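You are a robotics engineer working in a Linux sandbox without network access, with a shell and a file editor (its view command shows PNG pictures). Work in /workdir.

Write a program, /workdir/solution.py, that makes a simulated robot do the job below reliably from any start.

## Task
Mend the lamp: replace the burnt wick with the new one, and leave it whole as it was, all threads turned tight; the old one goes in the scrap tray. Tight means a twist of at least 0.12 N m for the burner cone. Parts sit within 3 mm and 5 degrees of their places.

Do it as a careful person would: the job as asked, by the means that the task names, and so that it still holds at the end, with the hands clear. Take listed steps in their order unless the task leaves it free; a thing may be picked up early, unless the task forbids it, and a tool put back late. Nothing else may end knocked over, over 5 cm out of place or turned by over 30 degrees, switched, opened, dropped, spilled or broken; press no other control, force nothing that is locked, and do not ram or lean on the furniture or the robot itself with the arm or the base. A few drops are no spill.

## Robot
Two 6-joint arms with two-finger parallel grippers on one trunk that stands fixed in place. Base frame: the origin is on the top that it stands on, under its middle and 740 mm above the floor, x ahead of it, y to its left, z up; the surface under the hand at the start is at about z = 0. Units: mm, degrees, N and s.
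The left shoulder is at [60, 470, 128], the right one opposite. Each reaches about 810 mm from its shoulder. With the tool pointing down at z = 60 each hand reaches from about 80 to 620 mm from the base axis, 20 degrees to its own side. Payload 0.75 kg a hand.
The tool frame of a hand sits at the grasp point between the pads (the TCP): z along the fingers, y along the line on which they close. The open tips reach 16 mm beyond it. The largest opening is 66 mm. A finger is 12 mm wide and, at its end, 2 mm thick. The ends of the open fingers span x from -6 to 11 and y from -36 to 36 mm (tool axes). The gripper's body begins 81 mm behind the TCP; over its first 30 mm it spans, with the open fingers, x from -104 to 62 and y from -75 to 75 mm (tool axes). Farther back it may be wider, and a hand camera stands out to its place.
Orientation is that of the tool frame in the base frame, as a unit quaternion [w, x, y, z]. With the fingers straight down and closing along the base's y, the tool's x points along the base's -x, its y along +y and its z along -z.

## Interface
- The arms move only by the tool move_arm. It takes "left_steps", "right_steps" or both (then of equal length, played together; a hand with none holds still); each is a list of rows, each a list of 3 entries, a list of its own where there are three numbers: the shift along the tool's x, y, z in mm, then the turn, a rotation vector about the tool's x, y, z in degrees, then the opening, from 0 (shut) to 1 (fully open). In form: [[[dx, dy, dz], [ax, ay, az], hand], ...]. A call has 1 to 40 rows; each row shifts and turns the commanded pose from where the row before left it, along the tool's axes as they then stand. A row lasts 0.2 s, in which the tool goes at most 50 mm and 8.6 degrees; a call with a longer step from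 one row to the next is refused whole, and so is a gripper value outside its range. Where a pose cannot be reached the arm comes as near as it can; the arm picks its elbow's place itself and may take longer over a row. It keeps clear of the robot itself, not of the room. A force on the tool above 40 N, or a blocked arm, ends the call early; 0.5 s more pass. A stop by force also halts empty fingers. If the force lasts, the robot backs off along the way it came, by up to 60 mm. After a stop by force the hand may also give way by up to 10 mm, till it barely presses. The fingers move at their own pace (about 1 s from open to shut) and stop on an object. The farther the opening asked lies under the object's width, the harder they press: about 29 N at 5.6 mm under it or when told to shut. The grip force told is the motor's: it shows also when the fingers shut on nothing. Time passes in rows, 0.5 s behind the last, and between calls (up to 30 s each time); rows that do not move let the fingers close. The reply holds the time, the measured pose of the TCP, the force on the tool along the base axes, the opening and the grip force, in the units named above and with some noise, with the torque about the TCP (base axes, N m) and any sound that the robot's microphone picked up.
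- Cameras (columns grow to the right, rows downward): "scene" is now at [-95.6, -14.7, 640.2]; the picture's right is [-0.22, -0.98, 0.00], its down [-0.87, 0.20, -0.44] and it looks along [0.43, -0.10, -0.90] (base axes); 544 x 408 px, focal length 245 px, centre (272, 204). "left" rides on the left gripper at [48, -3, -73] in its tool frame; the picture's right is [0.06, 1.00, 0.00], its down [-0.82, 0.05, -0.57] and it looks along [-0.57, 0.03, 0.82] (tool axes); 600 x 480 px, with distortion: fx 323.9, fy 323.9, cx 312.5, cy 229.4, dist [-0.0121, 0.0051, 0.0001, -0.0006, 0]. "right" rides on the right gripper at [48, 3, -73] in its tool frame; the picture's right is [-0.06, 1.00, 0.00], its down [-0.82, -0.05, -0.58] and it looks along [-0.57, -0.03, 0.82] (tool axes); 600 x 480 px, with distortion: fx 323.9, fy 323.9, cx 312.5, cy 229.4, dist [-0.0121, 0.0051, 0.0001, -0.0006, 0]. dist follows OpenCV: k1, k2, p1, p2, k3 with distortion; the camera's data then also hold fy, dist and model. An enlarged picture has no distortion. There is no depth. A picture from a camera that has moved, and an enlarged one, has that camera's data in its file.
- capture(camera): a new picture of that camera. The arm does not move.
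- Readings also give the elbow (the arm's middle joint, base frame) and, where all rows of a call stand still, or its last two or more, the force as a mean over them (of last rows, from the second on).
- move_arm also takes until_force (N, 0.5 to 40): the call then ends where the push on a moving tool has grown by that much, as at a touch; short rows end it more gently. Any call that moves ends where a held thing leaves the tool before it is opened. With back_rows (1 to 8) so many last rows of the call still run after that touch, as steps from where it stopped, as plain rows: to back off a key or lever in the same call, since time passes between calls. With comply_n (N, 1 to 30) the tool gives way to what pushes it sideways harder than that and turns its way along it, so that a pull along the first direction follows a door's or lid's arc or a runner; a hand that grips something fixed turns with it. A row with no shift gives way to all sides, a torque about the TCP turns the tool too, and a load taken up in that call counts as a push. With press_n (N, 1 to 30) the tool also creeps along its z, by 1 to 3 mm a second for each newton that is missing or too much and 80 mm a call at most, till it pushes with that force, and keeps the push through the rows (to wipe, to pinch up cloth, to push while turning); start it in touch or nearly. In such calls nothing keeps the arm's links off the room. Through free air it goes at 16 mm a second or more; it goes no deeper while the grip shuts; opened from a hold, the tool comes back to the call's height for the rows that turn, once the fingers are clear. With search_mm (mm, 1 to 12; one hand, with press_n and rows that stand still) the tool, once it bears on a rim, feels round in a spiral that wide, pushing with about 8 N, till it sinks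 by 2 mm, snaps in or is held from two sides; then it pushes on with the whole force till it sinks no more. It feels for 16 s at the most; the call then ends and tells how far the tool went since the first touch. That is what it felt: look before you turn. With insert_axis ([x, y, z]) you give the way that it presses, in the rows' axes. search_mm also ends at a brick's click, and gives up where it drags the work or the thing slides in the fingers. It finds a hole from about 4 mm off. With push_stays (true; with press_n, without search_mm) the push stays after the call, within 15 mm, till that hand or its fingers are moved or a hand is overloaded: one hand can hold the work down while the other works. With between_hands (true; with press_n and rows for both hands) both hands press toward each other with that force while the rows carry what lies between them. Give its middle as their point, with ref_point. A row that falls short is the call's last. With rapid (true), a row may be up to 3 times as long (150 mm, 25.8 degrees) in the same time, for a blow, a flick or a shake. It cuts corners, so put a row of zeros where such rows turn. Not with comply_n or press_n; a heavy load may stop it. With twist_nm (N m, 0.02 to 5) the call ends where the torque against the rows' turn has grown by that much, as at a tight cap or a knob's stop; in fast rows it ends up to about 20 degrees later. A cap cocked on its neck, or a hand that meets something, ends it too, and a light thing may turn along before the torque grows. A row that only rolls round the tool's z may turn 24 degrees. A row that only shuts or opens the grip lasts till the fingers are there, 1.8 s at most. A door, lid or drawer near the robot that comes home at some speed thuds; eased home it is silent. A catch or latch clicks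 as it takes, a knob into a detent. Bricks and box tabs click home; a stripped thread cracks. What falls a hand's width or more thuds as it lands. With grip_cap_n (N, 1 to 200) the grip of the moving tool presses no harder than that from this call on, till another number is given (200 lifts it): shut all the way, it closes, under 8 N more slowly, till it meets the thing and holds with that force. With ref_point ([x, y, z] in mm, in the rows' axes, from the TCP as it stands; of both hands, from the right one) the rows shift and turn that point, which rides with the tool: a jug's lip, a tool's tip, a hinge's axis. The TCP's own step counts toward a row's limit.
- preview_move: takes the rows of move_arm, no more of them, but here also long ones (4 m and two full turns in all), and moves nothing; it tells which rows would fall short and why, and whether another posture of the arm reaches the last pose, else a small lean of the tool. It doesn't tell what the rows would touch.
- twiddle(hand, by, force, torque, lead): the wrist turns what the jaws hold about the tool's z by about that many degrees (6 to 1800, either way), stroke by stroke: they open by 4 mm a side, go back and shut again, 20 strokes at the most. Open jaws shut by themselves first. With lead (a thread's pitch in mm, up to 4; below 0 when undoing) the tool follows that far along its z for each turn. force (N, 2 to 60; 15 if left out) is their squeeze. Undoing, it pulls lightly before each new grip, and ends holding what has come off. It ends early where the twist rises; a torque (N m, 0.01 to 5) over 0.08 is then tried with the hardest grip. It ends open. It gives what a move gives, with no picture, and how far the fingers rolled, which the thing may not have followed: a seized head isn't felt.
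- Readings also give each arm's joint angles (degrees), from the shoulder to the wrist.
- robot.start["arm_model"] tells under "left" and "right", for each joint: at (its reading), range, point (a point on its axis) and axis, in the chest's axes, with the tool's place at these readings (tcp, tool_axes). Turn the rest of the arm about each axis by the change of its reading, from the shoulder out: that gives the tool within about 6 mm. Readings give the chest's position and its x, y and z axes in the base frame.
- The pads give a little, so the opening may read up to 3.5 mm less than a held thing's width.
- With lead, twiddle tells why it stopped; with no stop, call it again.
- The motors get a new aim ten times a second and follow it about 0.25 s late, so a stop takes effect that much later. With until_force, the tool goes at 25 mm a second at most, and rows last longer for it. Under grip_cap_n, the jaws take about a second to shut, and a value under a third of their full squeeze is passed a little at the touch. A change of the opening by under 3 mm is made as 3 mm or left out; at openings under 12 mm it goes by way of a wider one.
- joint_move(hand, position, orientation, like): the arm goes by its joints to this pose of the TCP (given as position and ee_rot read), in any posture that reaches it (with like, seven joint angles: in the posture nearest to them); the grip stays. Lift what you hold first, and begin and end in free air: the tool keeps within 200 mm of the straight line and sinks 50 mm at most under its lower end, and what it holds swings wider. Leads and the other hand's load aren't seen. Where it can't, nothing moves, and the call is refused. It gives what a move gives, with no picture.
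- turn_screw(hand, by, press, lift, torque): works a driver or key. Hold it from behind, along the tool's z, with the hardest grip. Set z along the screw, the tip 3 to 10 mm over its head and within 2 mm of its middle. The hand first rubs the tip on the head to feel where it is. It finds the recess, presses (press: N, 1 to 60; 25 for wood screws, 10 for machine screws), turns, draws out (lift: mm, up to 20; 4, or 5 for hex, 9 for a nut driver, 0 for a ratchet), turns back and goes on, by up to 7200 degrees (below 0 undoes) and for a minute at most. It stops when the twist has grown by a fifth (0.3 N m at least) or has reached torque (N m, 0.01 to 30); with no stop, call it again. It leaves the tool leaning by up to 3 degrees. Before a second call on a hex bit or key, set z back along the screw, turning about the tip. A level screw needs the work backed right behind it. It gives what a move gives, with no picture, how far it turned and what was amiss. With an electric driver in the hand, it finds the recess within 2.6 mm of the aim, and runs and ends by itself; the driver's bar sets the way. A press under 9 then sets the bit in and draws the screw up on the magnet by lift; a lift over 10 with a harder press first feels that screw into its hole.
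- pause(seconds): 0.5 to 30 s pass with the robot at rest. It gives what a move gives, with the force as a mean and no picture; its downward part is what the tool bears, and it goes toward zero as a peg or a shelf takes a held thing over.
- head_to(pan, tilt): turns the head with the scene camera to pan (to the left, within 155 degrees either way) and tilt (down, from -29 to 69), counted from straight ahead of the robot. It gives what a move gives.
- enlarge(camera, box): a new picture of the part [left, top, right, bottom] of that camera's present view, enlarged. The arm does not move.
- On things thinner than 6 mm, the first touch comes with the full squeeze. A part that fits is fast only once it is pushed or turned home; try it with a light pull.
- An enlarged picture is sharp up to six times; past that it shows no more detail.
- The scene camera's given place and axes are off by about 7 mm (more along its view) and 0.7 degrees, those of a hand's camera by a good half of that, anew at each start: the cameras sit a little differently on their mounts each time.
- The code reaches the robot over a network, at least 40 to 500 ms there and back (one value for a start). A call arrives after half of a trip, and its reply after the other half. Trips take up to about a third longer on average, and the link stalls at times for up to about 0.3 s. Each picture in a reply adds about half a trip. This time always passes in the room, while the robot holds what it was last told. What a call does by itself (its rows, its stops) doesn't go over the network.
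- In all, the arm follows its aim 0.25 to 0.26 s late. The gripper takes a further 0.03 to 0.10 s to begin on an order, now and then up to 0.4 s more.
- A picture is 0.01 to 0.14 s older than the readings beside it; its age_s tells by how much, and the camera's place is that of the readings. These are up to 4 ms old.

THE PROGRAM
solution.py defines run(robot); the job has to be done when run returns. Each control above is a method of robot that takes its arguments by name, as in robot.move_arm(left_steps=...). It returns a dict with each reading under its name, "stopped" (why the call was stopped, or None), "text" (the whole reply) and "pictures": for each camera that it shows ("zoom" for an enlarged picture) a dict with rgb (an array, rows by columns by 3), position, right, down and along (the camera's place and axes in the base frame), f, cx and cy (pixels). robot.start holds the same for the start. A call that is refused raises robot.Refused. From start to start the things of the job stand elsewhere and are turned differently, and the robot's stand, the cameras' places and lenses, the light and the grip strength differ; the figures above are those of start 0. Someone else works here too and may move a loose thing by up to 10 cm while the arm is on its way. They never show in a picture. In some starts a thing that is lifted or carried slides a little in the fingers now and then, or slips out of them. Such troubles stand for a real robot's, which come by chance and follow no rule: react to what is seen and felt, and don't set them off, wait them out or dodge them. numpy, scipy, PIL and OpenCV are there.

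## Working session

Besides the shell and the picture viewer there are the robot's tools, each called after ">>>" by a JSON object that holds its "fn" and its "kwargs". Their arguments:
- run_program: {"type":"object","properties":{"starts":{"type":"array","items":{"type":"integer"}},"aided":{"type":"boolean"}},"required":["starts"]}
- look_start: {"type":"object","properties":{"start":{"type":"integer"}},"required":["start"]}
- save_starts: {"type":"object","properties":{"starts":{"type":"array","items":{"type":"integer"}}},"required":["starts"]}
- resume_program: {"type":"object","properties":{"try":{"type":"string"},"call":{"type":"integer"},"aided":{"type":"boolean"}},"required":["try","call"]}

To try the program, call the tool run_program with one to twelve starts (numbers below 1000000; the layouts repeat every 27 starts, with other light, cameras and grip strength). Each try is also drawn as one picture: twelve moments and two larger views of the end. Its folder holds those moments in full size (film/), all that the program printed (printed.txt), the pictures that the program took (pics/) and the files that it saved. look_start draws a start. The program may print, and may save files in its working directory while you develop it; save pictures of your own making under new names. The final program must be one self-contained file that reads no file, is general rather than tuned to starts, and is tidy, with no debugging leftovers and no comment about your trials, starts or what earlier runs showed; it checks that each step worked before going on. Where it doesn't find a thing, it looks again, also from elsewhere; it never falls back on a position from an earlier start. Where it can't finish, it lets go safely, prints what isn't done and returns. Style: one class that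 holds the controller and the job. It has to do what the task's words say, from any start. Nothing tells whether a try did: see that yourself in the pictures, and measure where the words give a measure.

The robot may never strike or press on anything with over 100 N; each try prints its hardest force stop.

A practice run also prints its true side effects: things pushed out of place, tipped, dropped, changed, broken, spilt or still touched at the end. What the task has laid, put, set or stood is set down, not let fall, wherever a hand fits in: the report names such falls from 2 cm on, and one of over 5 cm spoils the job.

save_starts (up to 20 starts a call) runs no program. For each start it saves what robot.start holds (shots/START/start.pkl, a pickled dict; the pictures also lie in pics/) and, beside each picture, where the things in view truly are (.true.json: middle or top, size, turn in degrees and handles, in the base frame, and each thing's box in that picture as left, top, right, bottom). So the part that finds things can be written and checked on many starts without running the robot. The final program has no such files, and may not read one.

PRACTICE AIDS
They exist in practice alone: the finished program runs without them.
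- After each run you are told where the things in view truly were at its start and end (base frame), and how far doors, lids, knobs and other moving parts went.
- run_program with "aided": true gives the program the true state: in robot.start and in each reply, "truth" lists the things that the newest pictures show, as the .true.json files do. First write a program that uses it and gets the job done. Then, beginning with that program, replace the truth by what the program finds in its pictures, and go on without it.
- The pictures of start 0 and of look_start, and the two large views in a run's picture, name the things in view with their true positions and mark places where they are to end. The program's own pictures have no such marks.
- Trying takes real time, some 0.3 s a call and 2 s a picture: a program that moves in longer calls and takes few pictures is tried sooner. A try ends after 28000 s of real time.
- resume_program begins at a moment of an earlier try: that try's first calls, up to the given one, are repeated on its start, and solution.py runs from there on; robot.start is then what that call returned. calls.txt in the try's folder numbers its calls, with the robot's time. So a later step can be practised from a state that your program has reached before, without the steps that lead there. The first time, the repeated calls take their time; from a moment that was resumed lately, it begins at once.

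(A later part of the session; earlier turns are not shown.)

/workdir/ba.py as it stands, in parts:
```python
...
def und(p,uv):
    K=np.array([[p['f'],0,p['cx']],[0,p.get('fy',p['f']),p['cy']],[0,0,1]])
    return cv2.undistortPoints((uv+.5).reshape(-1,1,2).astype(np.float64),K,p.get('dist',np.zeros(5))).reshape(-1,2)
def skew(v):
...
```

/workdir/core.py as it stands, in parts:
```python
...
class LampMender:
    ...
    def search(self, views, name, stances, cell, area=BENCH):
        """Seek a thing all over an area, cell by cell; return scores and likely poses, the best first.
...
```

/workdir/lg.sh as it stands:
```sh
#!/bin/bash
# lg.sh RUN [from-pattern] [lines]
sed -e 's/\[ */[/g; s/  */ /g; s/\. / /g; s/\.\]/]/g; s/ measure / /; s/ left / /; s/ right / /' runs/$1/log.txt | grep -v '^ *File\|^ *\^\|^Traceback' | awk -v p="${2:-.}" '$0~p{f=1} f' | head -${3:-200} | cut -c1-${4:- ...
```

```bash
cd /workdir && ./lg.sh 023_start12 'cone lamp' 32 180 | tail -24; ./lg.sh 023_start1 'cone lamp' 40 180 | tail -26
```

```text
 relax: F [6.8, -21.2, 0.4] Tz 0.02 moved [0.1 0.4 -0.8]
 c238 t411 squeeze 26.8 tcp [238.9 -54.6 29.7] F [0.2, 1.4, -0.3] Tz -0.04 w 32.9 q [-71 48 53 1 81 -4]
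 c239 t413 move*1 tcp [238.5 -53.1 61.4] err [-0.5 1.5 -8.2] F [-0.8, 2.8, -7.8] Tz 0.05 w 32.9 q [-71 46 49 1 86 -4]
 choose 0.9 [119.9 194.7 141.7] z [-0.0, -0.01, -1.0]
 c240 t419 travel tcp [158.6 267.5 207.5] err [-1.3 3.5 3.8] F [3.7, -9.2, 5.9] Tz -0.06 w 32.9 q [-63 -27 120 -0 86 -130]
 c241 t419 shot 45 rec 109 cone ok m0.48 q0.48 s1 [159.1 267.4 177.5] d[1.3 0.1 0.3] inhand [-1.4 0.1 30 ] rot [-0.1 -0.1] true [154 269] z176 tilt 3 yaw 128.0
 choose 0.9 [120.4 196 142 ] z [-0.0, -0.01, -1.0]
 c242 t421 travel tcp [121 196.2 194.1] err [0.6 0.2 0.1] F [-0.5, 10.6, -5.2] Tz 0.01 w 32.9 q [-77 -15 112 1 83 -145]
 c243 t421 shot 46 rec 111 lamp ok m0.66 q0.66 s0 [120.6 197.8 0 ] d[-0 0.8 0 ] true [116 199] z0 tilt 0 yaw -34.0
 c245 t424 move*2 tcp [121.3 197.3 193.1] err [1 0.4 -0.9] F [0.1, -5.6, 1.2] Tz 0.06 w 32.9 q [-77 -15 113 1 83 -145]
 c247 t428 move*2 tcp [121 196.8 160.1] err [0.7 -0.1 0.1] F [-0.8, -1.6, 6.0] Tz 0.05 w 32.9 q [-77 -14 118 1 76 -145]
 c248 t428 shot 47 rec 113 lamp ok m0.71 q0.71 s0 [120.6 197.6 -0 ] d[-0.1 -0.1 -0 ] true [116 199] z0 tilt 0 yaw -34.0
 c253 t434 move*5 tcp [118.9 197.3 155 ] err [-1.4 0.5 0.1] F [0.6, -1.6, -6.7] Tz 0.0 w 32.9 q [-78 -14 119 0 75 -146]
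 c254 t435 feel 6.6 tcp [121.9 197.3 153 ] err [1.6 0.5 7 ] F [-0.3, -1.8, 5.2] Tz 0.05 w 32.9 q [-77 -14 119 1 75 -145]
 c255 t436 feel 4.1 tcp [119.1 197 149.7] err [-1.2 0.3 3.8] F [0.9, -1.1, 5.4] Tz -0.04 w 32.9 q [-77 -14 120 0 74 -146]
 c256 t437 feel 1.6 tcp [120.3 196.3 148.2] err [-0 -0.4 2.2] F [-2.6, -1.3, 9.8] Tz -0.01 w 32.9 q [-78 -13 120 0 74 -145]
 c257 t438 feel -0.9 tcp [118.8 196.6 146.8] err [-1.5 -0.1 0.9] F [-1.6, -2.8, 18.9] Tz -0.04 w 32.9 q [-77 -13 120 -0 74 -145]
 c258 t439 feel -3.4 tcp [118.7 195.5 145.9] err [-1.6 -1.2 -0 ] F [-3.0, -0.3, 17.7] Tz -0.03 w 32.4 q [-77 -13 120 -0 73 -145]
 c259 t440 feel -5.9 tcp [118.2 194.7 144.9] err [-2 -2 -1.1] F [-3.8, -2.2, 17.4] Tz -0.01 w 32.0 q [-77 -13 120 -1 73 -145]
 SEAT True
 relax: F [-3.8, -2.2, 17.4] Tz -0.01 moved [0 -0 -0.2]
 relax: F [-3.0, 2.3, 2.3] Tz 0.11 moved [-0.1 0.2 0 ]
 c264 t461 turn 275 (3, 6) -> 275 True tw0.11 tcp [116.4 194.8 142 ] F [-1.0, 5.6, -8.3] Tz 0.04 w 29.0 q [-77 -13 121 -1 72 130]
 true [102 199] z-1 tilt 2 yaw -72.0 | true [102 200] z116 tilt 2 yaw -143.0
 choose 0.8 [58.2 185.2 143.5] z [-0.01, -0.01, -1.0]
 c266 t427 travel tcp [54.8 184.9 196.6] err [-3.4 -0.3 1.2] F [0.2, -11.8, 5.0] Tz 0.0 w 32.4 q [-92 -14 112 1 81 -151]
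 c267 t427 shot 51 rec 121 lamp ok m0.66 q0.66 s1 [59.3 187 0.1] d[0.1 -0.1 0 ] true [57 189] z0 tilt 0 yaw -103.0
 c269 t430 move*2 tcp [57.7 185 195.3] err [-0.7 -0.2 -0.2] F [1.4, 8.3, -4.2] Tz -0.04 w 32.4 q [-91 -14 112 1 81 -150]
 c272 t434 move*3 tcp [58.3 185.7 161.9] err [-0 0.5 0.4] F [0.6, 0.2, -7.6] Tz 0.01 w 32.4 q [-91 -13 117 2 75 -150]
 c273 t434 shot 52 rec 123 lamp ok m0.71 q0.71 s0 [59.3 186.9 0.1] d[0 -0.1 0 ] true [57 189] z0 tilt 0 yaw -103.0
 c278 t439 move*5 tcp [59.3 185.2 156.3] err [1 0.2 -0.2] F [0.1, -2.3, -7.9] Tz 0.0 w 32.4 q [-91 -12 118 2 74 -150]
 c279 t440 feel 6.3 tcp [56.1 185.2 153.8] err [-2.2 0.2 6.3] F [-1.1, -1.4, 5.4] Tz -0.01 w 32.4 q [-91 -12 118 1 73 -150]
 c280 t441 feel 3.8 tcp [60 185.8 151 ] err [1.6 0.8 3.5] F [-0.6, -2.9, 5.3] Tz 0.08 w 32.4 q [-91 -12 119 2 73 -150]
 c281 t442 feel 1.3 tcp [58.7 185.6 149 ] err [0.3 0.6 1.5] F [2.8, 2.5, 4.7] Tz -0.04 w 32.4 q [-91 -12 119 1 73 -150]
 c282 t443 feel -1.2 tcp [58.7 184.5 148 ] err [0.3 -0.5 0.6] F [0.6, -0.9, 14.5] Tz 0.01 w 32.4 q [-91 -12 119 1 72 -150]
 c283 t444 feel -3.7 tcp [58.6 184 147.1] err [0.3 -1 -0.4] F [0.7, -0.3, 16.1] Tz 0.03 w 32.2 q [-91 -12 119 1 72 -150]
 c284 t445 feel -6.2 tcp [57.9 183.6 144.8] err [-0.4 -1.4 -2.6] F [0.5, -2.7, 16.0] Tz -0.03 w 31.9 q [-91 -12 120 1 71 -150]
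 SEAT True
 relax: F [0.5, -2.7, 16.0] Tz -0.03 moved [0 -0.1 -0.1]
 relax: F [0.1, -4.2, 6.7] Tz 0.1 moved [-0.4 0.8 0.1]
 c289 t465 turn 280 (3, 6) -> 280 True tw0.10 tcp [56.3 183.5 143.2] F [-1.3, 5.7, -8.8] Tz 0.02 w 31.9 q [-91 -12 120 0 71 130]
 true [50 187] z0 tilt 1 yaw -117.0 | true [51 188] z116 tilt 1 yaw 154.0
 relax: F [-1.3, 5.7, -8.8] Tz 0.02 moved [-0.1 -0.1 0.1]
 c293 t470 move*1 tcp [56.2 183 174.3] err [0.1 -0.7 1.2] F [0.4, -0.7, -7.9] Tz 0.01 w 49.9 q [-91 -13 115 0 77 130]
 c296 t479 shot 54 rec 125 lamp ok m0.60 q0.61 s2 [47.3 178 0.1] d[-10.3 -8.8 0 ] true [45 180] z0 tilt 0 yaw -118.0
 c298 t483 move*1 tcp [46.9 177.6 171.6] err [-0.4 -0.4 -1.5] F [1.0, 9.9, -4.1] Tz -0.04 w 55.9 q [-93 -11 114 1 77 -150]
 c302 t488 move*4 tcp [46.7 177.8 148 ] err [-0.7 -0.2 -0.1] F [1.1, -9.2, 0.6] Tz -0.09 w 55.9 q [-94 -10 117 1 72 -150]
 relax: F [1.1, -9.2, 0.6] Tz -0.09 moved [0.2 0.1 -0.1]
 c304 t490 squeeze 28.1 tcp [47.1 178 148 ] F [2.0, 8.5, -0.1] Tz -0.03 w 32.9 q [-94 -10 117 1 73 -150]
 relax: F [-0.6, -1.2, 6.1] Tz 0.01 moved [-0 1.1 -0.1]
```

```bash
cd /workdir && f(){ ./lg.sh $1 "$2" $3 170 | grep -v 'relax\|choose\|move\*' | sed 's/ Tz.*//; s/ t[0-9]* / /; s/rec [0-9]* //'; }; f 023_start20 'cone lamp' 36 | tail -19; echo; f 023_start20 'chimney lamp' 80 | grep -v 'feel [1-9][0-9]\|travel' | head -32; echo;  f 023_start24 'chimney lamp' 80 | grep -v 'feel [1-9][0-9]\|travel' | head -30
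```

```text
 c243 travel tcp [358.8 -21.7 79.1] err [-1.2 -0.2 5.6] F [-1.7, -0.6, 3.2]
 c244 shot 42 cone ok m0.68 q0.68 s1 [359.9 -21.6 0 ] d[-0.2 -0.1 0 ] true [359 -19] z0 tilt 0 yaw -46.0
 c247 shot 43 cone ok m0.66 q0.66 s0 [359.8 -21.6 0 ] d[-0 -0.1 0 ] true [359 -19] z0 tilt 0 yaw -46.0
 c253 shot 44 cone ok m0.51 q0.51 s1 [359.8 -21.7 0 ] d[-0 -0.1 -0 ] true [359 -19] z0 tilt 0 yaw -46.0
 c255 squeeze 32.5 tcp [359.9 -21.8 34.4] F [6.3, 9.2, 4.0]
 c258 travel tcp [248.2 -57.1 211.3] err [-1.3 0.5 2.9] F [8.2, 17.4, 5.0]
 c259 shot 45 cone ok m0.56 q0.57 s0 [248.1 -57 177.4] d[-0.3 -0 -0.5] inhand [-0.4 -0 33.9] rot [-0.2 -0.5] true [247 -56] z177 tilt 1 yaw 114.0
 c260 travel tcp [190.1 -8.5 205.1] err [1.8 -2.3 7.2] F [-4.1, -19.1, -7.9]
 c261 shot 46 lamp ok m0.60 q0.60 s0 [188.5 -5.7 -0 ] d[0.3 0.4 -0 ] true [187 -5] z0 tilt 0 yaw -59.0
 c269 shot 47 lamp ok m0.67 q0.67 s1 [188.6 -5.6 -0 ] d[0.1 0.2 -0 ] true [187 -5] z0 tilt 0 yaw -59.0
 c275 feel 8.4 tcp [188.4 -6.3 156.8] err [-0.3 -0.6 6.9] F [1.9, 9.0, 6.0]
 c276 feel 5.9 tcp [188.6 -6.4 156.5] err [-0.1 -0.7 6.6] F [-3.0, -8.6, -1.6]
 c277 feel 3.4 tcp [189.4 -5.7 156.3] err [0.7 -0.1 6.4] F [-0.2, -4.5, 2.1]
 c278 feel 0.9 tcp [190 -4.4 155.4] err [1.3 1.2 5.5] F [1.3, 3.3, 5.9]
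 SEAT False
 c281 travel tcp [249 -57.4 203 ] err [-1 -0.3 -4.9] F [6.7, 16.1, 4.3]
 c282 shot 48 cone ok m0.59 q0.59 s2 [249 -57.4 167.8] d[0.7 -0 1.2] inhand [0.3 -0.1 35.1] rot [-0 2.2] true [248 -57] z167 tilt 2 yaw 114.0
 c283 travel tcp [188.9 -4.6 206.4] err [0.1 -0.1 7.3] F [-3.7, -15.6, -5.1]
 c284 shot 49 lamp ok m0.60 q0.60 s0 [188.6 -5.6 -0 ] d[0 -0 -0] true [187 -5] z0 tilt 0 yaw -59.0

===== c355 chimney lamp
 grasp 1.5 z [0.13, 0.11, -0.98] hover 42 lift 42
 c358 shot 58 chimney ok m0.54 q0.54 s1 [321 -280.7 -0 ] d[-0.3 -0 -0 ] true [322 -280] z0 tilt 0 yaw -94.0
 c360 shot 59 chimney ok m0.54 q0.54 s0 [321 -280.7 -0 ] d[-0 -0 -0] true [322 -280] z0 tilt 0 yaw -94.0
 c366 shot 60 chimney ok m0.48 q0.48 s1 [321 -280.7 -0 ] d[0 0 -0] true [322 -280] z0 tilt 0 yaw -94.0
 c368 squeeze 19.7 tcp [320.6 -280.6 116.8] F [3.2, 4.1, 0.0]
 c371 shot 61 chimney ok m0.45 q0.45 s0 [114.7 22.3 174.2] d[0.1 -0.1 -0.8] inhand [20.2 -0.1 114.3] rot [0 0] true [113 23] z173 tilt 1 yaw -54.0
 c373 shot 62 lamp ok m0.53 q0.53 s1 [186.3 -7.2 -0 ] d[0.1 0.5 0 ] true [185 -7] z0 tilt 0 yaw -60.0
 c379 shot 63 lamp ok m0.58 q0.58 s0 [186.4 -7.1 -0 ] d[0.1 0.2 0 ] true [185 -7] z0 tilt 0 yaw -60.0
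 c386 feel 8.2 tcp [187.2 -7.4 232.5] err [0.8 -0.3 4.5] F [4.5, 18.4, 6.6]
 c387 feel 5.7 tcp [186 -6.3 236.9] err [-0.4 0.7 8.9] F [0.0, -5.4, -8.5]
 c388 feel 3.2 tcp [185.4 -6.8 235.2] err [-1 0.3 7.2] F [4.2, 14.4, 7.3]
 SEAT False
 c392 shot 64 chimney ok m0.47 q0.47 s1 [110.8 20.1 174.2] d[-0.1 -0.1 0 ] inhand [20.1 -0.2 114.3] rot [0.1 -0 ] true [109 20] z173 tilt 0 yaw -54.0
 c394 shot 65 lamp ok m0.55 q0.55 s0 [186.4 -7 -0 ] d[0 0.1 0 ] true [185 -7] z0 tilt 0 yaw -60.0
 c397 shot 66 lamp ok m0.57 q0.57 s0 [186.5 -6.9 -0 ] d[0 0.1 0 ] true [185 -7] z0 tilt 0 yaw -60.0
 c403 feel 8.4 tcp [185.6 -5.9 238.2] err [-0.2 0.4 10.2] F [4.4, 17.1, 8.1]
 c404 feel 5.9 tcp [185.6 -6.1 238.2] err [-0.2 0.2 10.2] F [4.5, 15.8, 10.5]
 SEAT False
 c408 shot 67 chimney ok m0.48 q0.48 s0 [112.1 21.4 169.9] d[0 -0 0] inhand [20.1 -0.2 114.3] rot [0.1 -0 ] true [111 22] z169 tilt 1 yaw -55.0
 c410 shot 68 lamp ok m0.54 q0.54 s0 [186.5 -6.9 -0 ] d[-0 -0 -0] true [185 -7] z0 tilt 0 yaw -60.0
 c421 shot 69 lamp ok m0.57 q0.57 s0 [186.5 -6.9 -0 ] d[0 0 0] true [185 -7] z0 tilt 0 yaw -60.0
 c428 feel 8.5 tcp [186 -7.7 236.8] err [-0.6 0.5 8.8] F [5.0, 20.1, 8.4]
 c429 feel 6.0 tcp [186.3 -8.8 234 ] err [-0.3 -0.6 6 ] F [4.8, 19.1, 6.8]
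 c430 feel 3.5 tcp [185.8 -8.5 231.9] err [-0.8 -0.3 3.9] F [3.3, 19.0, 7.1]
 c431 feel 1.0 tcp [186.6 -7.6 232 ] err [0.1 0.6 4 ] F [3.4, 13.4, 6.2]
 c432 feel -1.5 tcp [186.9 -8.1 228.4] err [0.3 0.1 0.4] F [3.9, 18.4, 9.2]
 c433 feel -4.0 tcp [187 -8.1 228.4] err [0.5 0.1 0.4] F [3.9, 16.8, 10.3]
 SEAT True
 c438 shot 70 lamp ok m0.58 q0.59 s0 [186.4 -6.8 -0 ] d[-0.1 0.1 0 ] true [185 -7] z0 tilt 0 yaw -60.0
 c438 shot 70 sits chimney True m0.53 q0.53 s0 d[0.4 0.6 0 0.2 -0.3 0 ] true [186 -7] z112 tilt 0 yaw -54.0 | true [185 -7] z0 tilt 0 yaw -60.0
===== c438 shade lamp

===== c296 chimney lamp
 grasp 0.6 z [-0.0, 0.0, -1.0] hover 42 lift 42
 c299 shot 55 chimney ok m0.53 q0.53 s2 [138.8 279.5 0 ] d[0.1 0.1 0 ] true [131 277] z0 tilt 0 yaw -77.0
 c302 shot 56 chimney ok m0.54 q0.54 s0 [138.7 279.5 0 ] d[-0.1 0 0 ] true [131 277] z0 tilt 0 yaw -77.0
 c308 shot 57 chimney ok m0.52 q0.52 s0 [138.8 279.4 0 ] d[0 -0.1 -0 ] true [131 277] z0 tilt 0 yaw -77.0
 c310 squeeze 17.9 tcp [140.5 277.5 116.4] F [-2.6, 2.8, -0.5]
 c313 shot 58 chimney ok m0.48 q0.48 s1 [106.2 79.6 172.3] d[0.2 -0.1 -0.1] inhand [2.8 -0.1 116.3] rot [0.2 0.1] true [100 76] z172 tilt 1 yaw -92.0
 c315 shot 59 lamp ok m0.57 q0.57 s0 [63.9 147.7 0 ] d[0.1 -0.3 0 ] true [58 146] z0 tilt 0 yaw -110.0
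 c324 shot 60 lamp ok m0.59 q0.59 s0 [63.9 147.8 0 ] d[0 0 0] true [58 146] z0 tilt 0 yaw -110.0
 c331 feel 9.1 tcp [65.7 146.2 237.9] err [2 0.7 9.6] F [0.0, -1.9, 7.1]
 c332 feel 6.6 tcp [63.2 144.5 237.1] err [-0.4 -0.9 8.8] F [1.0, -5.2, 12.0]
 c333 feel 4.1 tcp [62.1 143.2 236.2] err [-1.6 -2.2 7.9] F [0.9, -9.3, 17.8]
 SEAT False
 c337 shot 61 chimney ok m0.30 q0.33 s10 [103.1 84.6 175.7] d[5.7 0.1 -1.7] inhand [8.5 -0.1 114.7] rot [0 2.9] true [99 78] z173 tilt 4 yaw -93.0
 c339 shot 62 lamp ok m0.58 q0.58 s0 [63.9 147.7 0 ] d[0 -0 0] true [58 146] z0 tilt 0 yaw -110.0
 c347 shot 63 lamp ok m0.58 q0.58 s0 [64 147.7 0 ] d[0 -0 -0] true [58 146] z0 tilt 0 yaw -110.0
 c354 feel 9.3 tcp [62.7 145.1 237.1] err [-0.6 -0.8 10.1] F [0.7, -9.8, 7.0]
 c355 feel 6.8 tcp [63.1 146.5 236.8] err [-0.1 0.5 9.8] F [-0.3, -10.6, 11.2]
 c356 feel 4.3 tcp [62.9 147.3 236.5] err [-0.4 1.4 9.5] F [-1.2, -7.7, 15.0]
 SEAT False
 c360 shot 64 chimney ok m0.36 q0.37 s4 [103.8 73.8 173.7] d[-3.1 0.1 0.5] inhand [5.4 0.1 115.2] rot [-0.1 1.5] true [100 73] z173 tilt 1 yaw -93.0
 c362 shot 65 lamp ok m0.58 q0.58 s0 [64 147.7 0 ] d[-0 -0 0] true [58 146] z0 tilt 0 yaw -110.0
 c370 shot 66 lamp ok m0.59 q0.59 s0 [64 147.7 0 ] d[0 -0 0] true [58 146] z0 tilt 0 yaw -110.0
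 c373 feel 8.2 tcp [62.8 144.3 237 ] err [-1.3 -0 9.7] F [-0.7, -1.0, 5.7]
 c374 feel 5.7 tcp [63 144.4 232.6] err [-1.1 0.1 5.3] F [-0.7, -4.0, 5.0]
 c375 feel 3.2 tcp [64 144.2 230.3] err [-0.1 -0.1 3 ] F [-1.3, -13.0, 5.4]
 c376 feel 0.7 tcp [64.3 144.7 228.3] err [0.2 0.4 1 ] F [-0.4, -13.3, 6.2]
 c377 feel -1.8 tcp [64.4 144.8 227.9] err [0.3 0.4 0.6] F [-0.2, -3.2, 12.1]
 c378 feel -4.3 tcp [64.7 143.5 227.8] err [0.6 -0.8 0.5] F [-0.5, -6.0, 18.6]
 SEAT True
```

```bash
cd /workdir && f(){ ./lg.sh $1 "$2" $3 170 | grep -v 'relax\|choose' | sed 's/ Tz.* w / w /; s/ q \[.*//; s/ t[0-9]* / /; s/rec [0-9]* //'; }; f 023_start3 'chimney lamp' 16;  grep 'search\|chimney ok' runs/023_start3/log.txt | sed 's/np.float64//g' | tail -12 | head -5 | cut -c1-200; echo; f 023_start12 'shade lamp' 8; grep 'shade ok' runs/023_start12/log.txt | sed -n '2p' | cut -c1-200; f 021_start1 'chimney table' 16
```

```text
===== c293 chimney lamp
 grasp 0.2 z [0.0, -0.0, -1.0] hover 42 lift 42
 c295 travel tcp [257.5 298.3 158.4] err [-1.4 -0.7 0.4] F [8.6, -7.8, 4.1] w 66.0
 c296 shot 55 chimney ok m0.46 q0.46 s1 [257.2 300.3 0 ] d[-0.2 0 0 ] true [248 303] z0 tilt 0 yaw 6.0
 c297 move*1 tcp [259.5 300.5 158.5] err [0.8 1.5 0.5] F [-6.8, 7.2, -5.1] w 66.0
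 c298 shot 56 chimney ok m0.45 q0.45 s0 [257.2 300.3 0 ] d[-0 0 0] true [248 303] z0 tilt 0 yaw 6.0
 c304 move*5 tcp [259.2 298.9 116 ] err [0.5 -0.1 0 ] F [8.6, -5.7, 2.8] w 58.0
 c305 shot 57 chimney ok m0.42 q0.42 s0 [257.2 300.3 0 ] d[0 -0 -0] true [248 303] z0 tilt 0 yaw 6.0
 c307 squeeze 18.6 tcp [258.6 299.1 116.1] F [0.7, 0.4, -0.1] w 32.8
 !! call 308 move_arm | stopped in row 8 (left hand): the held thing the tool; the commanded pose is now the measured one | left joints allow a turn about the tool's z of
 #### recover chimney
 c310 move*1 tcp [256.4 297.5 295.4] err [-0.3 -1.2 -1.3] F [-6.3, 6.5, -10.3] w 20.0
 c313 travel tcp [161 177.7 240.5] err [1.2 1.4 -1.5] F [1.1, -0.2, 6.8] w 66.0
 c314 shot 58 lamp ok m0.50 q0.51 s0 [163.6 161.7 0.1] d[-0.1 -0.2 0 ] true [157 165] z0 tilt 0 yaw -31.0
 c314 shot 58 sits chimney False m0.08 q0.13 s14 d[2.1 3.2 -2.2 0.8 -0.8 0 ] true [246 303] z0 tilt 0 yaw 6.0 | true [157 165] z0 tilt 0 yaw -31.0
     search burnt wick 1s [((0.69), [196.0, -223.0, 15.0]), ((0.39), [184.0, -179.0, 4.0]), ((0.37), [195.0, -290.0, 15.0]), ((0.36), [143.0, -277.0, 15.0])]
      c296 t569 shot 55 rec 122 left measure chimney ok m0.46 q0.46 s1 [257.2 300.3   0. ] d[-0.2  0.   0. ] true [248. 303.] z0 tilt 0 yaw 6.0
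      c298 t571 shot 56 rec 124 left measure chimney ok m0.45 q0.45 s0 [257.2 300.3   0. ] d[-0.  0.  0.] true [248. 303.] z0 tilt 0 yaw 6.0
      c305 t581 shot 57 rec 126 left measure chimney ok m0.42 q0.42 s0 [257.2 300.3   0. ] d[ 0. -0. -0.] true [248. 303.] z0 tilt 0 yaw 6.0
     search chimney 7s [((0.71), [257.0, 299.0, -0.0]), ((0.61), [395.0, 199.0, -0.0]), ((0.45), [18.0, 219.0, 0.0]), ((0.43), [461.0, 331.0, -0.0])]

===== c349 shade lamp
 grasp 0.0 z [0.0, -0.0, -1.0] hover 40 lift 40
 c351 travel tcp [138.4 33.3 121 ] err [-0.8 -3.4 1.5] F [-2.9, 13.4, -2.0] w 65.5
 c352 shot 62 shade NO m0.00 q0.09 s29 [138.8 38.7 -0 ] d[0 0 0] true [151 84] z0 tilt 0 yaw -36.0
 #### recover shade
 c354 move*1 tcp [140.1 34.9 258.8] err [1.5 1.9 -2 ] F [-4.2, 18.0, -11.0] w 65.5
 c357 travel tcp [104.3 209.6 329.4] err [1.4 0.7 2.4] F [3.0, -10.7, 8.1] w 65.5
 c358 shot 63 lamp ok m0.41 q0.41 s0 [106.8 194.5 0 ] d[0 -0 0] true [101 198] z0 tilt 0 yaw -72.0
      c44 t97 shot 11 rec 49 left measure shade ok m0.79 q0.80 s2 [139.   38.6  -0. ] d[-0.2  1.7 -0. ] true [136.  41.] z0 tilt 0 yaw -38.0
===== c35 chimney table
 grasp 0.0 z [-0.0, -0.0, -1.0] hover 42 lift 52
 c37 travel tcp [57.6 185.6 271.3] err [-1.1 0.2 1.2] F [-0.1, -11.3, 7.1] w 65.8
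 c38 shot 12 lamp ok m0.59 q0.59 s1 [58.4 187.5 0.1] d[-0.3 0.1 0 ] true [57 189] z0 tilt 0 yaw -103.0
 c40 move*2 tcp [57.3 185.8 270 ] err [-1.1 0.3 -0.1] F [2.3, 1.2, -2.1] w 65.8
 c41 shot 13 lamp ok m0.59 q0.59 s0 [58.4 187.5 0.1] d[0 0 0] true [57 189] z0 tilt 0 yaw -103.0
 c44 move*2 tcp [57.5 185.5 228.1] err [-0.9 -0 0.1] F [-0.3, -0.3, 4.2] w 57.9
 c45 shot 14 lamp ok m0.59 q0.59 s0 [58.4 187.5 0.1] d[-0 0 0] true [57 189] z0 tilt 0 yaw -103.0
 c47 squeeze 18.5 tcp [58.8 185.5 228.4] F [-1.2, -1.1, 0.2] w 32.9
 !! call 48 move_arm | stopped in row 8 (left hand): the held thing the tool; the commanded pose is now the measured one | left joints allow a turn about the tool's z of:
 #### recover chimney NoneType: None
 c50 move*1 tcp [57 186.1 304.9] err [-0.9 0.4 -2.4] F [0.2, 9.5, -10.5] w 19.9
 c53 travel tcp [58.6 202.1 243.6] err [0.2 -0.4 1.6] F [-1.0, -10.3, 5.9] w 66.0
 c54 shot 15 lamp ok m0.53 q0.54 s3 [59.3 187.4 0.1] d[0.9 -0.1 0 ] true [57 189] z0 tilt 0 yaw -103.0
 c54 shot 15 sits chimney True m0.51 q0.51 s0 d[0.5 -0 0 -0.2 -0.2 0 ] true [58 189] z112 tilt 0 yaw -105.0 | true [57 189] z0 tilt 0 yaw -103.0
```

```bash
cd /workdir && cat > t4.py <<'E'
import re,glob,sys,numpy as np
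np.set_printoptions(precision=2,suppress=True,linewidth=190)
allr=[]
for f in sorted(glob.glob('runs/%s_*/log.txt'%sys.argv[1])):
    out=[];last=None;k=0
    for l in open(f):
        m=re.search(r'(feel (\S+)|move\*\d+) (left|right) tcp \[(.*?)\] err \[(.*?)\] F \[(.*?)\]',l)
        if not m: continue
        p,e=np.array(m[4].split(),float),np.array(m[5].split(),float); F=np.array(m[6].split(','),float)
        r=p[:2]-(60,470 if m[3]=='left' else -470); r/=np.linalg.norm(r)
        rt=(e[:2]@r,e[0]*r[1]-e[1]*r[0])
        if m[2] is None: last=rt;k=0; continue
        k+=1
        if p[2]>140 and k<=2 and F[2]<9: out.append((k,*last,*rt,e[2]-float(m[2])))
    out=np.array(out); allr.append(out)
    print(f.split('/')[1],len(out),np.sqrt((out[:,1:]**2).mean(0)))
a=np.vstack(allr)
for k in (1,2): print(k,'mean',a[a[:,0]==k,1:].mean(0),'rms',np.sqrt((a[a[:,0]==k,1:]**2).mean(0)))
E
python3 t4.py 023
```

```text
023_start0 8 [0.62 0.33 0.86 1.11 1.18]
023_start1 8 [0.49 0.92 0.43 1.41 0.77]
023_start10 8 [0.54 0.7  0.59 1.25 1.14]
023_start12 8 [0.54 1.27 0.55 1.21 0.77]
023_start15 10 [0.41 0.93 0.41 1.32 1.88]
023_start2 8 [0.56 0.77 0.55 0.88 1.09]
023_start20 13 [0.83 0.77 0.64 1.19 1.41]
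023_start24 11 [0.58 0.7  0.56 0.98 0.77]
023_start3 8 [0.68 1.12 0.62 1.14 0.82]
023_start4 8 [0.32 0.75 0.48 0.8  0.71]
023_start7 8 [0.64 0.33 0.63 0.62 1.03]
023_start8 8 [0.1  1.22 0.29 1.39 0.88]
1 mean [-0.1  -0.   -0.02 -0.01 -0.05] rms [0.56 0.86 0.63 1.23 0.99]
2 mean [-0.08  0.    0.1   0.    0.1 ] rms [0.58 0.86 0.49 1.03 1.24]
```

```bash
cd /workdir && wc -l src/*.py && cat src/a_head.py && cat build.py fin.py
```

```text
  108 src/a_head.py
  195 src/b_motion.py
  390 src/c_vision.py
  115 src/d_plan.py
  533 src/e_job.py
 1341 total
"""Replace the burnt wick of an oil lamp with a two-armed robot.

Shade, chimney and burner cone are taken off and stood on the table, the burnt
wick goes into the scrap tray, the new one into the socket, and the lamp is put
together again. The arms' readings are some degrees off, so outlines of the
parts are fitted to the pictures, and one Kalman filter learns both where the
parts are and how arms and cameras err. Units: mm, N, s; angles in degrees.
"""
from itertools import product
from types import SimpleNamespace

import cv2
import numpy as np
from scipy.spatial.transform import Rotation

HANDS = ("left", "right")
UP = np.array([0.0, 0.0, 1.0])

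# The arm: links, safe joint ranges, and how far a command must lead a joint.
UPPER_ARM, UPPER_ARM_BEND, FOREARM, HAND = 305.84, 11.218, 300.0, 199.7
JOINT_LOW = np.array([-170.0, -70.0, 20.0, -110.0, 15.0, -165.0])
JOINT_HIGH = np.array([170.0, 66.0, 165.0, 110.0, 122.0, 165.0])
FRICTION_LEAD = np.array([0.16, 0.68, 0.42, 0.3, 0.24, 0.17])
WEIGHT_LEAD = np.array([0.0, -0.5, 0.1, 0.0, -0.15, 0.0])
STIFFNESS = np.array([2.5, 2.6, 3.3, 0.8, 1.3, 0.3])  # N m per degree
JOINT_PACE = np.array([6.0, 5.0, 5.0, 7.0, 6.0, 8.0])  # degrees per row
FULL_OPENING = 66.0
MAST_TOP = np.array([-100.0, 0.0, 640.0])

# Turned parts as profiles of (radius, height, surface up to this point).
WICK = [(0, 0, ""), (4, 0, "brass"), (4.5, 17.8, "brass"), (8.2, 17.8, "brass"), (8.2, 21, "brass"),
        (5.8, 21, "brass"), (5.8, 42.3, "brass"), (4.5, 42.3, "brass"), (4.4, 50.5, "white"),
        (3.6, 52, "white"), (0, 52, "white")]
PROFILES = {
    "lamp": [
        [(0, 0, ""), (56, 0, "blue"), (56, 6, "blue"), (43, 10.6, "blue"), (21, 18.6, "blue"),
         (16.7, 28, "blue"), (20.3, 38, "blue"), (40.4, 46.6, "blue"), (46.2, 54, "blue"),
         (46.2, 71.5, "blue"), (40, 78.6, "blue"), (17.7, 91, "blue"), (16.7, 96, "blue"),
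         (16, 107.6, "brass"), (26, 109.5, "dark"), (26.4, 122, "dark"), (0, 122, "brass")],
        [(44.6, 125, ""), (56.7, 125, "brass"), (56.7, 134, "brass"), (55, 134, "brass"),
         (55, 127, "brass"), (45, 126.7, "brass"), (44.6, 125, "dark")]],
    "shade": [
        [(52.8, 0, ""), (52.8, 12, "white"), (52, 19, "white"), (49.2, 31, "white"), (44.7, 41.3, "white"),
         (36.7, 52.7, "white"), (28.5, 59.5, "white"), (27, 63, "white"), (27, 76, "white"),
         (24.1, 76, "white"), (0, 76, "plain")]],
    "chimney": [
        [(21, 0, ""), (23, 10, "glass"), (26.6, 22, "glass"), (28.9, 39, "glass"), (26.5, 50, "glass"),
         (20, 68, "glass"), (17.2, 85, "glass"), (17.1, 125, "glass"), (15.5, 125, "glass rim")]],
    "cone": [
        [(0, 0, ""), (16.7, 0, "brass"), (16.7, 21.5, "brass"), (16.2, 23.7, "brass"), (14.2, 28.6, "brass"),
         (9.1, 32, "brass"), (7.25, 32, "brass"), (0, 32, "dark")]],
    "new wick": [WICK],
    "burnt wick": [[(r, z, "dark") for r, z, _ in WICK]]}

# For each part: the height of its foot on the lamp, how far above that it enters its seat,
# and the height on the part, its width there and the force with which it is gripped.
PARTS = {name: SimpleNamespace(seat=seat, entry=entry, grip=grip, width=width, squeeze=squeeze)
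         for name, seat, entry, grip, width, squeeze in (
             ("burnt wick", 100, 18, 36, 11.8, 20), ("new wick", 100, 18, 36, 11.8, 20),
             ("cone", 112, 6, 23.5, 34, 200), ("chimney", 112, 10, 106, 34, 20), ("shade", 127, 7, 69.5, 53, 22))}
THREAD_PITCH, THREAD_LENGTH = 2.0, 4.0
THREAD_ANGLE = 360 * THREAD_LENGTH / THREAD_PITCH
TIGHT_TWIST = 0.2  # N m as read, of which up to 0.06 is the friction of the wrist
TRAY_FLOOR = 4.0
LYING = {"new wick": 97, "burnt wick": 97, "cone": 90, "chimney": 97}  # tilt of a part that has fallen over
LEANS = (-95, -48, -20, -10, 0, 10, 20, 28, 52, 58, 95)  # of the fingers against a part's axis
STEPS = [("shade", "table"), ("chimney", "table"), ("cone", "table"), ("burnt wick", "tray"),
         ("new wick", "lamp"), ("cone", "lamp"), ("chimney", "lamp"), ("shade", "lamp")]

# Square things as faces: half length, (y, z) of two long sides, tint inside against outside.
FACES = {
    "tray": [(65, (-50, 22), (50, 22), (1, 0)), (61.5, (-46.5, 22), (46.5, 22), (-1, 0))],
    "block": [(45, (-19, 27), (19, 27), (0.3, 1))],
    "leaflet": [(210, (-96, 2), (57, 265), (1, 0.1))]}
BYSTANDERS = ("leaflet", "block")  # only to be kept clear of

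# The part of the table on which things are sought: x and y limits.
BENCH = (-40, 480), (-380, 560)
CELL = {"lamp": 80, "leaflet": 80, "tray": 160, "block": 160}

# How a surface differs from the table in brightness and warmth.
TINT = {"plain": (0, 0), "white": (4.5, 0.5), "brass": (-0.7, 5.5), "blue": (-1.5, -4),
        "dark": (-5, 0), "glass": (1, 0), "glass rim": (2, 0)}


class LampMender:
    """Moves the arms, watches the parts and does the job.

    A LookupError(thing, what happened) is a mishap after which the thing is
    sought again and the step is tried anew; a RuntimeError ends the job.
    """

    def __init__(self, robot):
        self.robot = robot
        self.state, self.covariance, self.slot = np.zeros(0), np.zeros((0, 0)), {}
        self.things, self.shapes, self.on_lamp, self.lamp_hand = {}, dict(PROFILES), [], None
        self.shoulder, self.mount, self.joints = {}, {}, {}
        for hand, side in zip(HANDS, (1, -1)):
            self.shoulder[hand] = np.add(robot.start["chest position"], robot.start["arm_model"][hand]["point"][1])
            lens_axes = np.array([(0.0599 * side, 0.9982, 0), (-0.8165, 0.049 * side, -0.5753), (-0.5743, 0.0344 * side, 0.818)])
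            self.mount[hand] = np.array([47.85, -2.9 * side, -72.95]), Rotation.from_matrix(lens_axes.T).as_matrix()
            self.track(hand, np.zeros(12), [1, 1, 1.2, 2, 2.5, 2] + [3, 2.5, 4.5] + [0.35] * 3)
        self.track("scene", np.zeros(6), [5] * 3 + [0.5] * 3)
        self.take_in(robot.start)
        self.opening = {hand: 1.0 for hand in HANDS}
        self.way = {hand: np.zeros(6) for hand in HANDS}
        self.command, self.goal, self.last_look = dict(self.joints), dict(self.joints), dict(self.joints)

import sys,glob
src=''.join(open(f).read() for f in sorted(glob.glob('src/*.py')))
open('core.py','w').write(src)
if len(sys.argv)>1: open('solution.py','w').write(src+''.join('\n\n'+open(f).read() for f in sys.argv[1:] if f!='final'))
def run(robot):
    LampMender(robot).mend()
```

```bash
cd /workdir && cat src/b_motion.py
```

```text
    # ------------------------------------------------------------- kinematics

    @staticmethod
    def about(axis, degrees):
        """Rotation matrices about the x, y or z axis (0, 1, 2)."""
        angle = np.radians(degrees)
        i, j = (axis + 1) % 3, (axis + 2) % 3
        matrix = np.zeros(np.shape(angle) + (3, 3))
        matrix[..., axis, axis] = 1
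        matrix[..., i, i] = matrix[..., j, j] = np.cos(angle)
        matrix[..., j, i], matrix[..., i, j] = np.sin(angle), -np.sin(angle)
        return matrix

    @staticmethod
    def turned(vector):
        """Rotation matrix of a rotation vector."""
        return cv2.Rodrigues(np.radians(np.asarray(vector, float)))[0]

    def links(self, hand, joints):
        """Elbow, wrist, grasp point and tool axes for (arrays of) joint angles."""
        q = np.moveaxis(np.asarray(joints, float), -1, 0)
        waist = self.about(2, q[0])
        elbow = self.shoulder[hand] + UPPER_ARM * (waist @ self.about(1, q[1] + UPPER_ARM_BEND))[..., 2]
        forearm = waist @ self.about(1, q[1] + q[2])
        wrist = elbow + FOREARM * forearm[..., 2]
        axes = forearm @ self.about(2, q[3]) @ self.about(1, q[4]) @ self.about(2, q[5])
        return elbow, wrist, wrist + HAND * axes[..., 2], axes

    def solve(self, hand, point, axes):
        """Joint angles for (arrays of) tool poses; NaN where out of reach."""
        wrist = point - HAND * axes[..., 2] - self.shoulder[hand]
        span = np.linalg.norm(wrist, axis=-1)
        lean = np.arccos(wrist[..., 2] / span)
        with np.errstate(invalid="ignore"):
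            upper = lean - np.arccos((span ** 2 + UPPER_ARM ** 2 - FOREARM ** 2) / (2 * span * UPPER_ARM))
            fore = lean + np.arccos((span ** 2 + FOREARM ** 2 - UPPER_ARM ** 2) / (2 * span * FOREARM))
            waist, upper, fore = np.degrees([np.arctan2(wrist[..., 1], wrist[..., 0]), upper, fore])
            rest = self.about(1, -fore) @ self.about(2, -waist) @ axes
            roll, pitch, spin = np.degrees([np.arctan2(rest[..., 1, 2], rest[..., 0, 2]),
                                            np.arccos(rest[..., 2, 2]),
                                            np.arctan2(rest[..., 2, 1], -rest[..., 2, 0])])
        upper = upper - UPPER_ARM_BEND
        return np.stack([waist, upper, fore - upper, roll, pitch, spin], -1)

    def pointing_down(self, heading, lean=0.0):
        """Tool axes with the camera looking toward heading and the fingers leaning that way."""
        return self.about(2, heading) @ self.about(1, 180 - np.asarray(lean, float))

    def offsets(self, hand, state=None):
        """What has to be added to a hand's joint readings to get the true angles."""
        return (self.state if state is None else state)[self.slot[hand]][:6]

    def tool(self, hand, joints=None, state=None):
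        """True grasp point and tool axes, by default as the hand stands now."""
        joints = self.joints[hand] if joints is None else joints
        return self.links(hand, joints + self.offsets(hand, state))[2:]

    def joints_for(self, hand, point, axes):
        """Joint readings at which the tool truly has this pose."""
        return self.solve(hand, point, axes) - self.offsets(hand)

    @staticmethod
    def within_range(joints, slack=0.0):
        return np.all((joints > JOINT_LOW - slack) & (joints < JOINT_HIGH + slack), axis=-1)

    # ----------------------------------------------------------------- motion

    def take_in(self, reply):
        """Keep the readings of a reply."""
        self.reading = reply
        for hand in HANDS:
            w, x, y, z = reply[hand + "_ee_rot"]
            self.joints[hand] = self.solve(hand, np.array(reply[hand + "_position"], float),
                                           Rotation.from_quat([x, y, z, w]).as_matrix())
        return reply

    def width(self, hand):
        return self.reading[hand + "_grip_width"]

    def held(self, hand):
        return next((name for name, thing in self.things.items() if thing.hand == hand), None)

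    def play(self, hand, commands, **options):
        """Send commanded joint angles as rows; tell whether they all ran."""
        rows = []
        point, axes = self.links(hand, self.command[hand])[2:]
        for next_point, next_axes in zip(*self.links(hand, commands)[2:]):
            turn = Rotation.from_matrix(axes.T @ next_axes).as_rotvec(degrees=True)
            pieces = int(max(np.linalg.norm(next_point - point) / 48, np.linalg.norm(turn) / 8.4)) + 1
            shift = (next_point - point) / pieces
            for _ in range(pieces):
                rows.append([(axes.T @ shift).tolist(), (turn / pieces).tolist(), self.opening[hand]])
                axes = axes @ self.turned(turn / pieces)
            point, axes = next_point, next_axes
        self.command[hand] = commands[-1]
        for first in range(0, len(rows), 40):
            reply = self.take_in(self.robot.move_arm(**{hand + "_steps": rows[first:first + 40]}, **options))
            done = not reply["stopped"] and "out of reach" not in reply["text"]
            if not done:
                self.command[hand] = self.joints[hand] + WEIGHT_LEAD
            name = self.held(hand)
            if name and self.width(hand) < 0.6 * PARTS[name].width:
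                del self.things[name]
                raise LookupError(name, "has slipped out of the fingers")
            if not done:
                return False
        return True

    def follow(self, hand, path, free=True, gain=1.0, rest=1, **options):
        """Lead the joints along a path of readings, making up for their friction.

        After a move through free air the lead is known again, so the record of
        the commanded pose is set from the readings; in touch it is left alone.
        """
        commands, before = [], self.joints[hand] if free else self.goal[hand]
        lead = self.command[hand] - before
        for joints in path:
            moving = np.abs(joints - before) > 0.025
            self.way[hand] = np.where(moving, np.sign(joints - before), self.way[hand])
            full = WEIGHT_LEAD + FRICTION_LEAD * self.way[hand]
            lead = np.where(moving, lead + gain * (full - lead), lead)
            before = np.where(moving, joints, before)
            commands.append(joints + lead)
        self.goal[hand] = path[-1]
        done = self.play(hand, np.array(commands + commands[-1:] * rest), **options)
        if not done:
            self.way[hand] = np.zeros(6)
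        if free or not done:
            self.anchor(hand)
        return done

    def anchor(self, hand):
        self.goal[hand] = self.joints[hand]
        self.command[hand] = self.joints[hand] + WEIGHT_LEAD + FRICTION_LEAD * self.way[hand]

    @staticmethod
    def easing(steps):
        """Shares of a way at which rows end: at least that many, slow at both ends."""
        count = int(np.ceil(steps)) + 2
        speed = np.minimum(np.minimum(np.arange(count) + 1, count - np.arange(count)), 3)
        return np.cumsum(speed) / speed.sum()

    def straight(self, hand, point, axes, step, start=None):
        """Joint readings along a straight line to a true pose."""
        from_point, from_axes = self.tool(hand, start)
        turn = Rotation.from_matrix(axes @ from_axes.T).as_rotvec(degrees=True)
        shares = self.easing(max(np.linalg.norm(point - from_point) / step, np.linalg.norm(turn) / 5))
        path = self.joints_for(hand, from_point + np.outer(shares, point - from_point),
                               Rotation.from_rotvec(np.outer(shares, turn), degrees=True).as_matrix() @ from_axes)
        if not self.within_range(path, 3.5).all():
            raise RuntimeError(f"the {hand} hand cannot reach where it has to go")
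        return path

    def move(self, hand, point, axes=None, step=15.0, within=None, tip=(0, 0, 0)):
        """Go straight to a true pose, and correct till the tip is within so many mm."""
        axes = self.tool(hand)[1] if axes is None else axes
        done = self.follow(hand, self.straight(hand, point, axes, step))
        for _ in range(4 if within and done else 0):
            now_point, now_axes = self.tool(hand)
            if np.linalg.norm(now_point - point + (now_axes - axes) @ tip) < within:
                break
            self.follow(hand, [self.joints_for(hand, point, axes)], gain=0.8)
        return done

    def fingers(self, hand, opening, **options):
        """Open or shut the fingers to so many mm and tell how wide they stand."""
        self.opening[hand] = float(np.clip(opening / FULL_OPENING, 0, 1))
        self.play(hand, np.array([self.command[hand]] * 3), **options)
        return self.width(hand)

    def push_lead(self, hand, force):
        """How far the commands must lead the joints for the tool to push with a force."""
        nudged = self.links(hand, self.joints[hand] + 0.01 * np.eye(6))[2] - self.links(hand, self.joints[hand])[2]
        torque = nudged @ force / np.radians(10)
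        return WEIGHT_LEAD + FRICTION_LEAD * np.tanh(torque / 0.5) + torque / STIFFNESS

    def relax(self, hand):
        """Take back the command till the tool no longer pushes on what it touches."""
        self.play(hand, np.array([self.joints[hand] + WEIGHT_LEAD] * 2))
        self.way[hand], self.goal[hand] = np.zeros(6), self.joints[hand]

    def rise(self, hand, height, step=12.0):
        self.move(hand, self.tool(hand)[0] + height * UP, step=step)

    def feel_down(self, hand, point, axes, beyond):
        """Sink step by step to a pose and on, till the tool stalls; tell how far above the pose it stands."""
        for height in np.arange(self.tool(hand)[0][2] - point[2] - 2.5, -beyond, -2.5):
            done = self.follow(hand, [self.joints_for(hand, point + height * UP, axes)], free=False)
            lag = self.tool(hand)[0][2] - point[2] - height
            if lag > 3.5 or not done:
                break
            if lag < 1.0:
                self.anchor(hand)
        return self.tool(hand)[0][2] - point[2]
```

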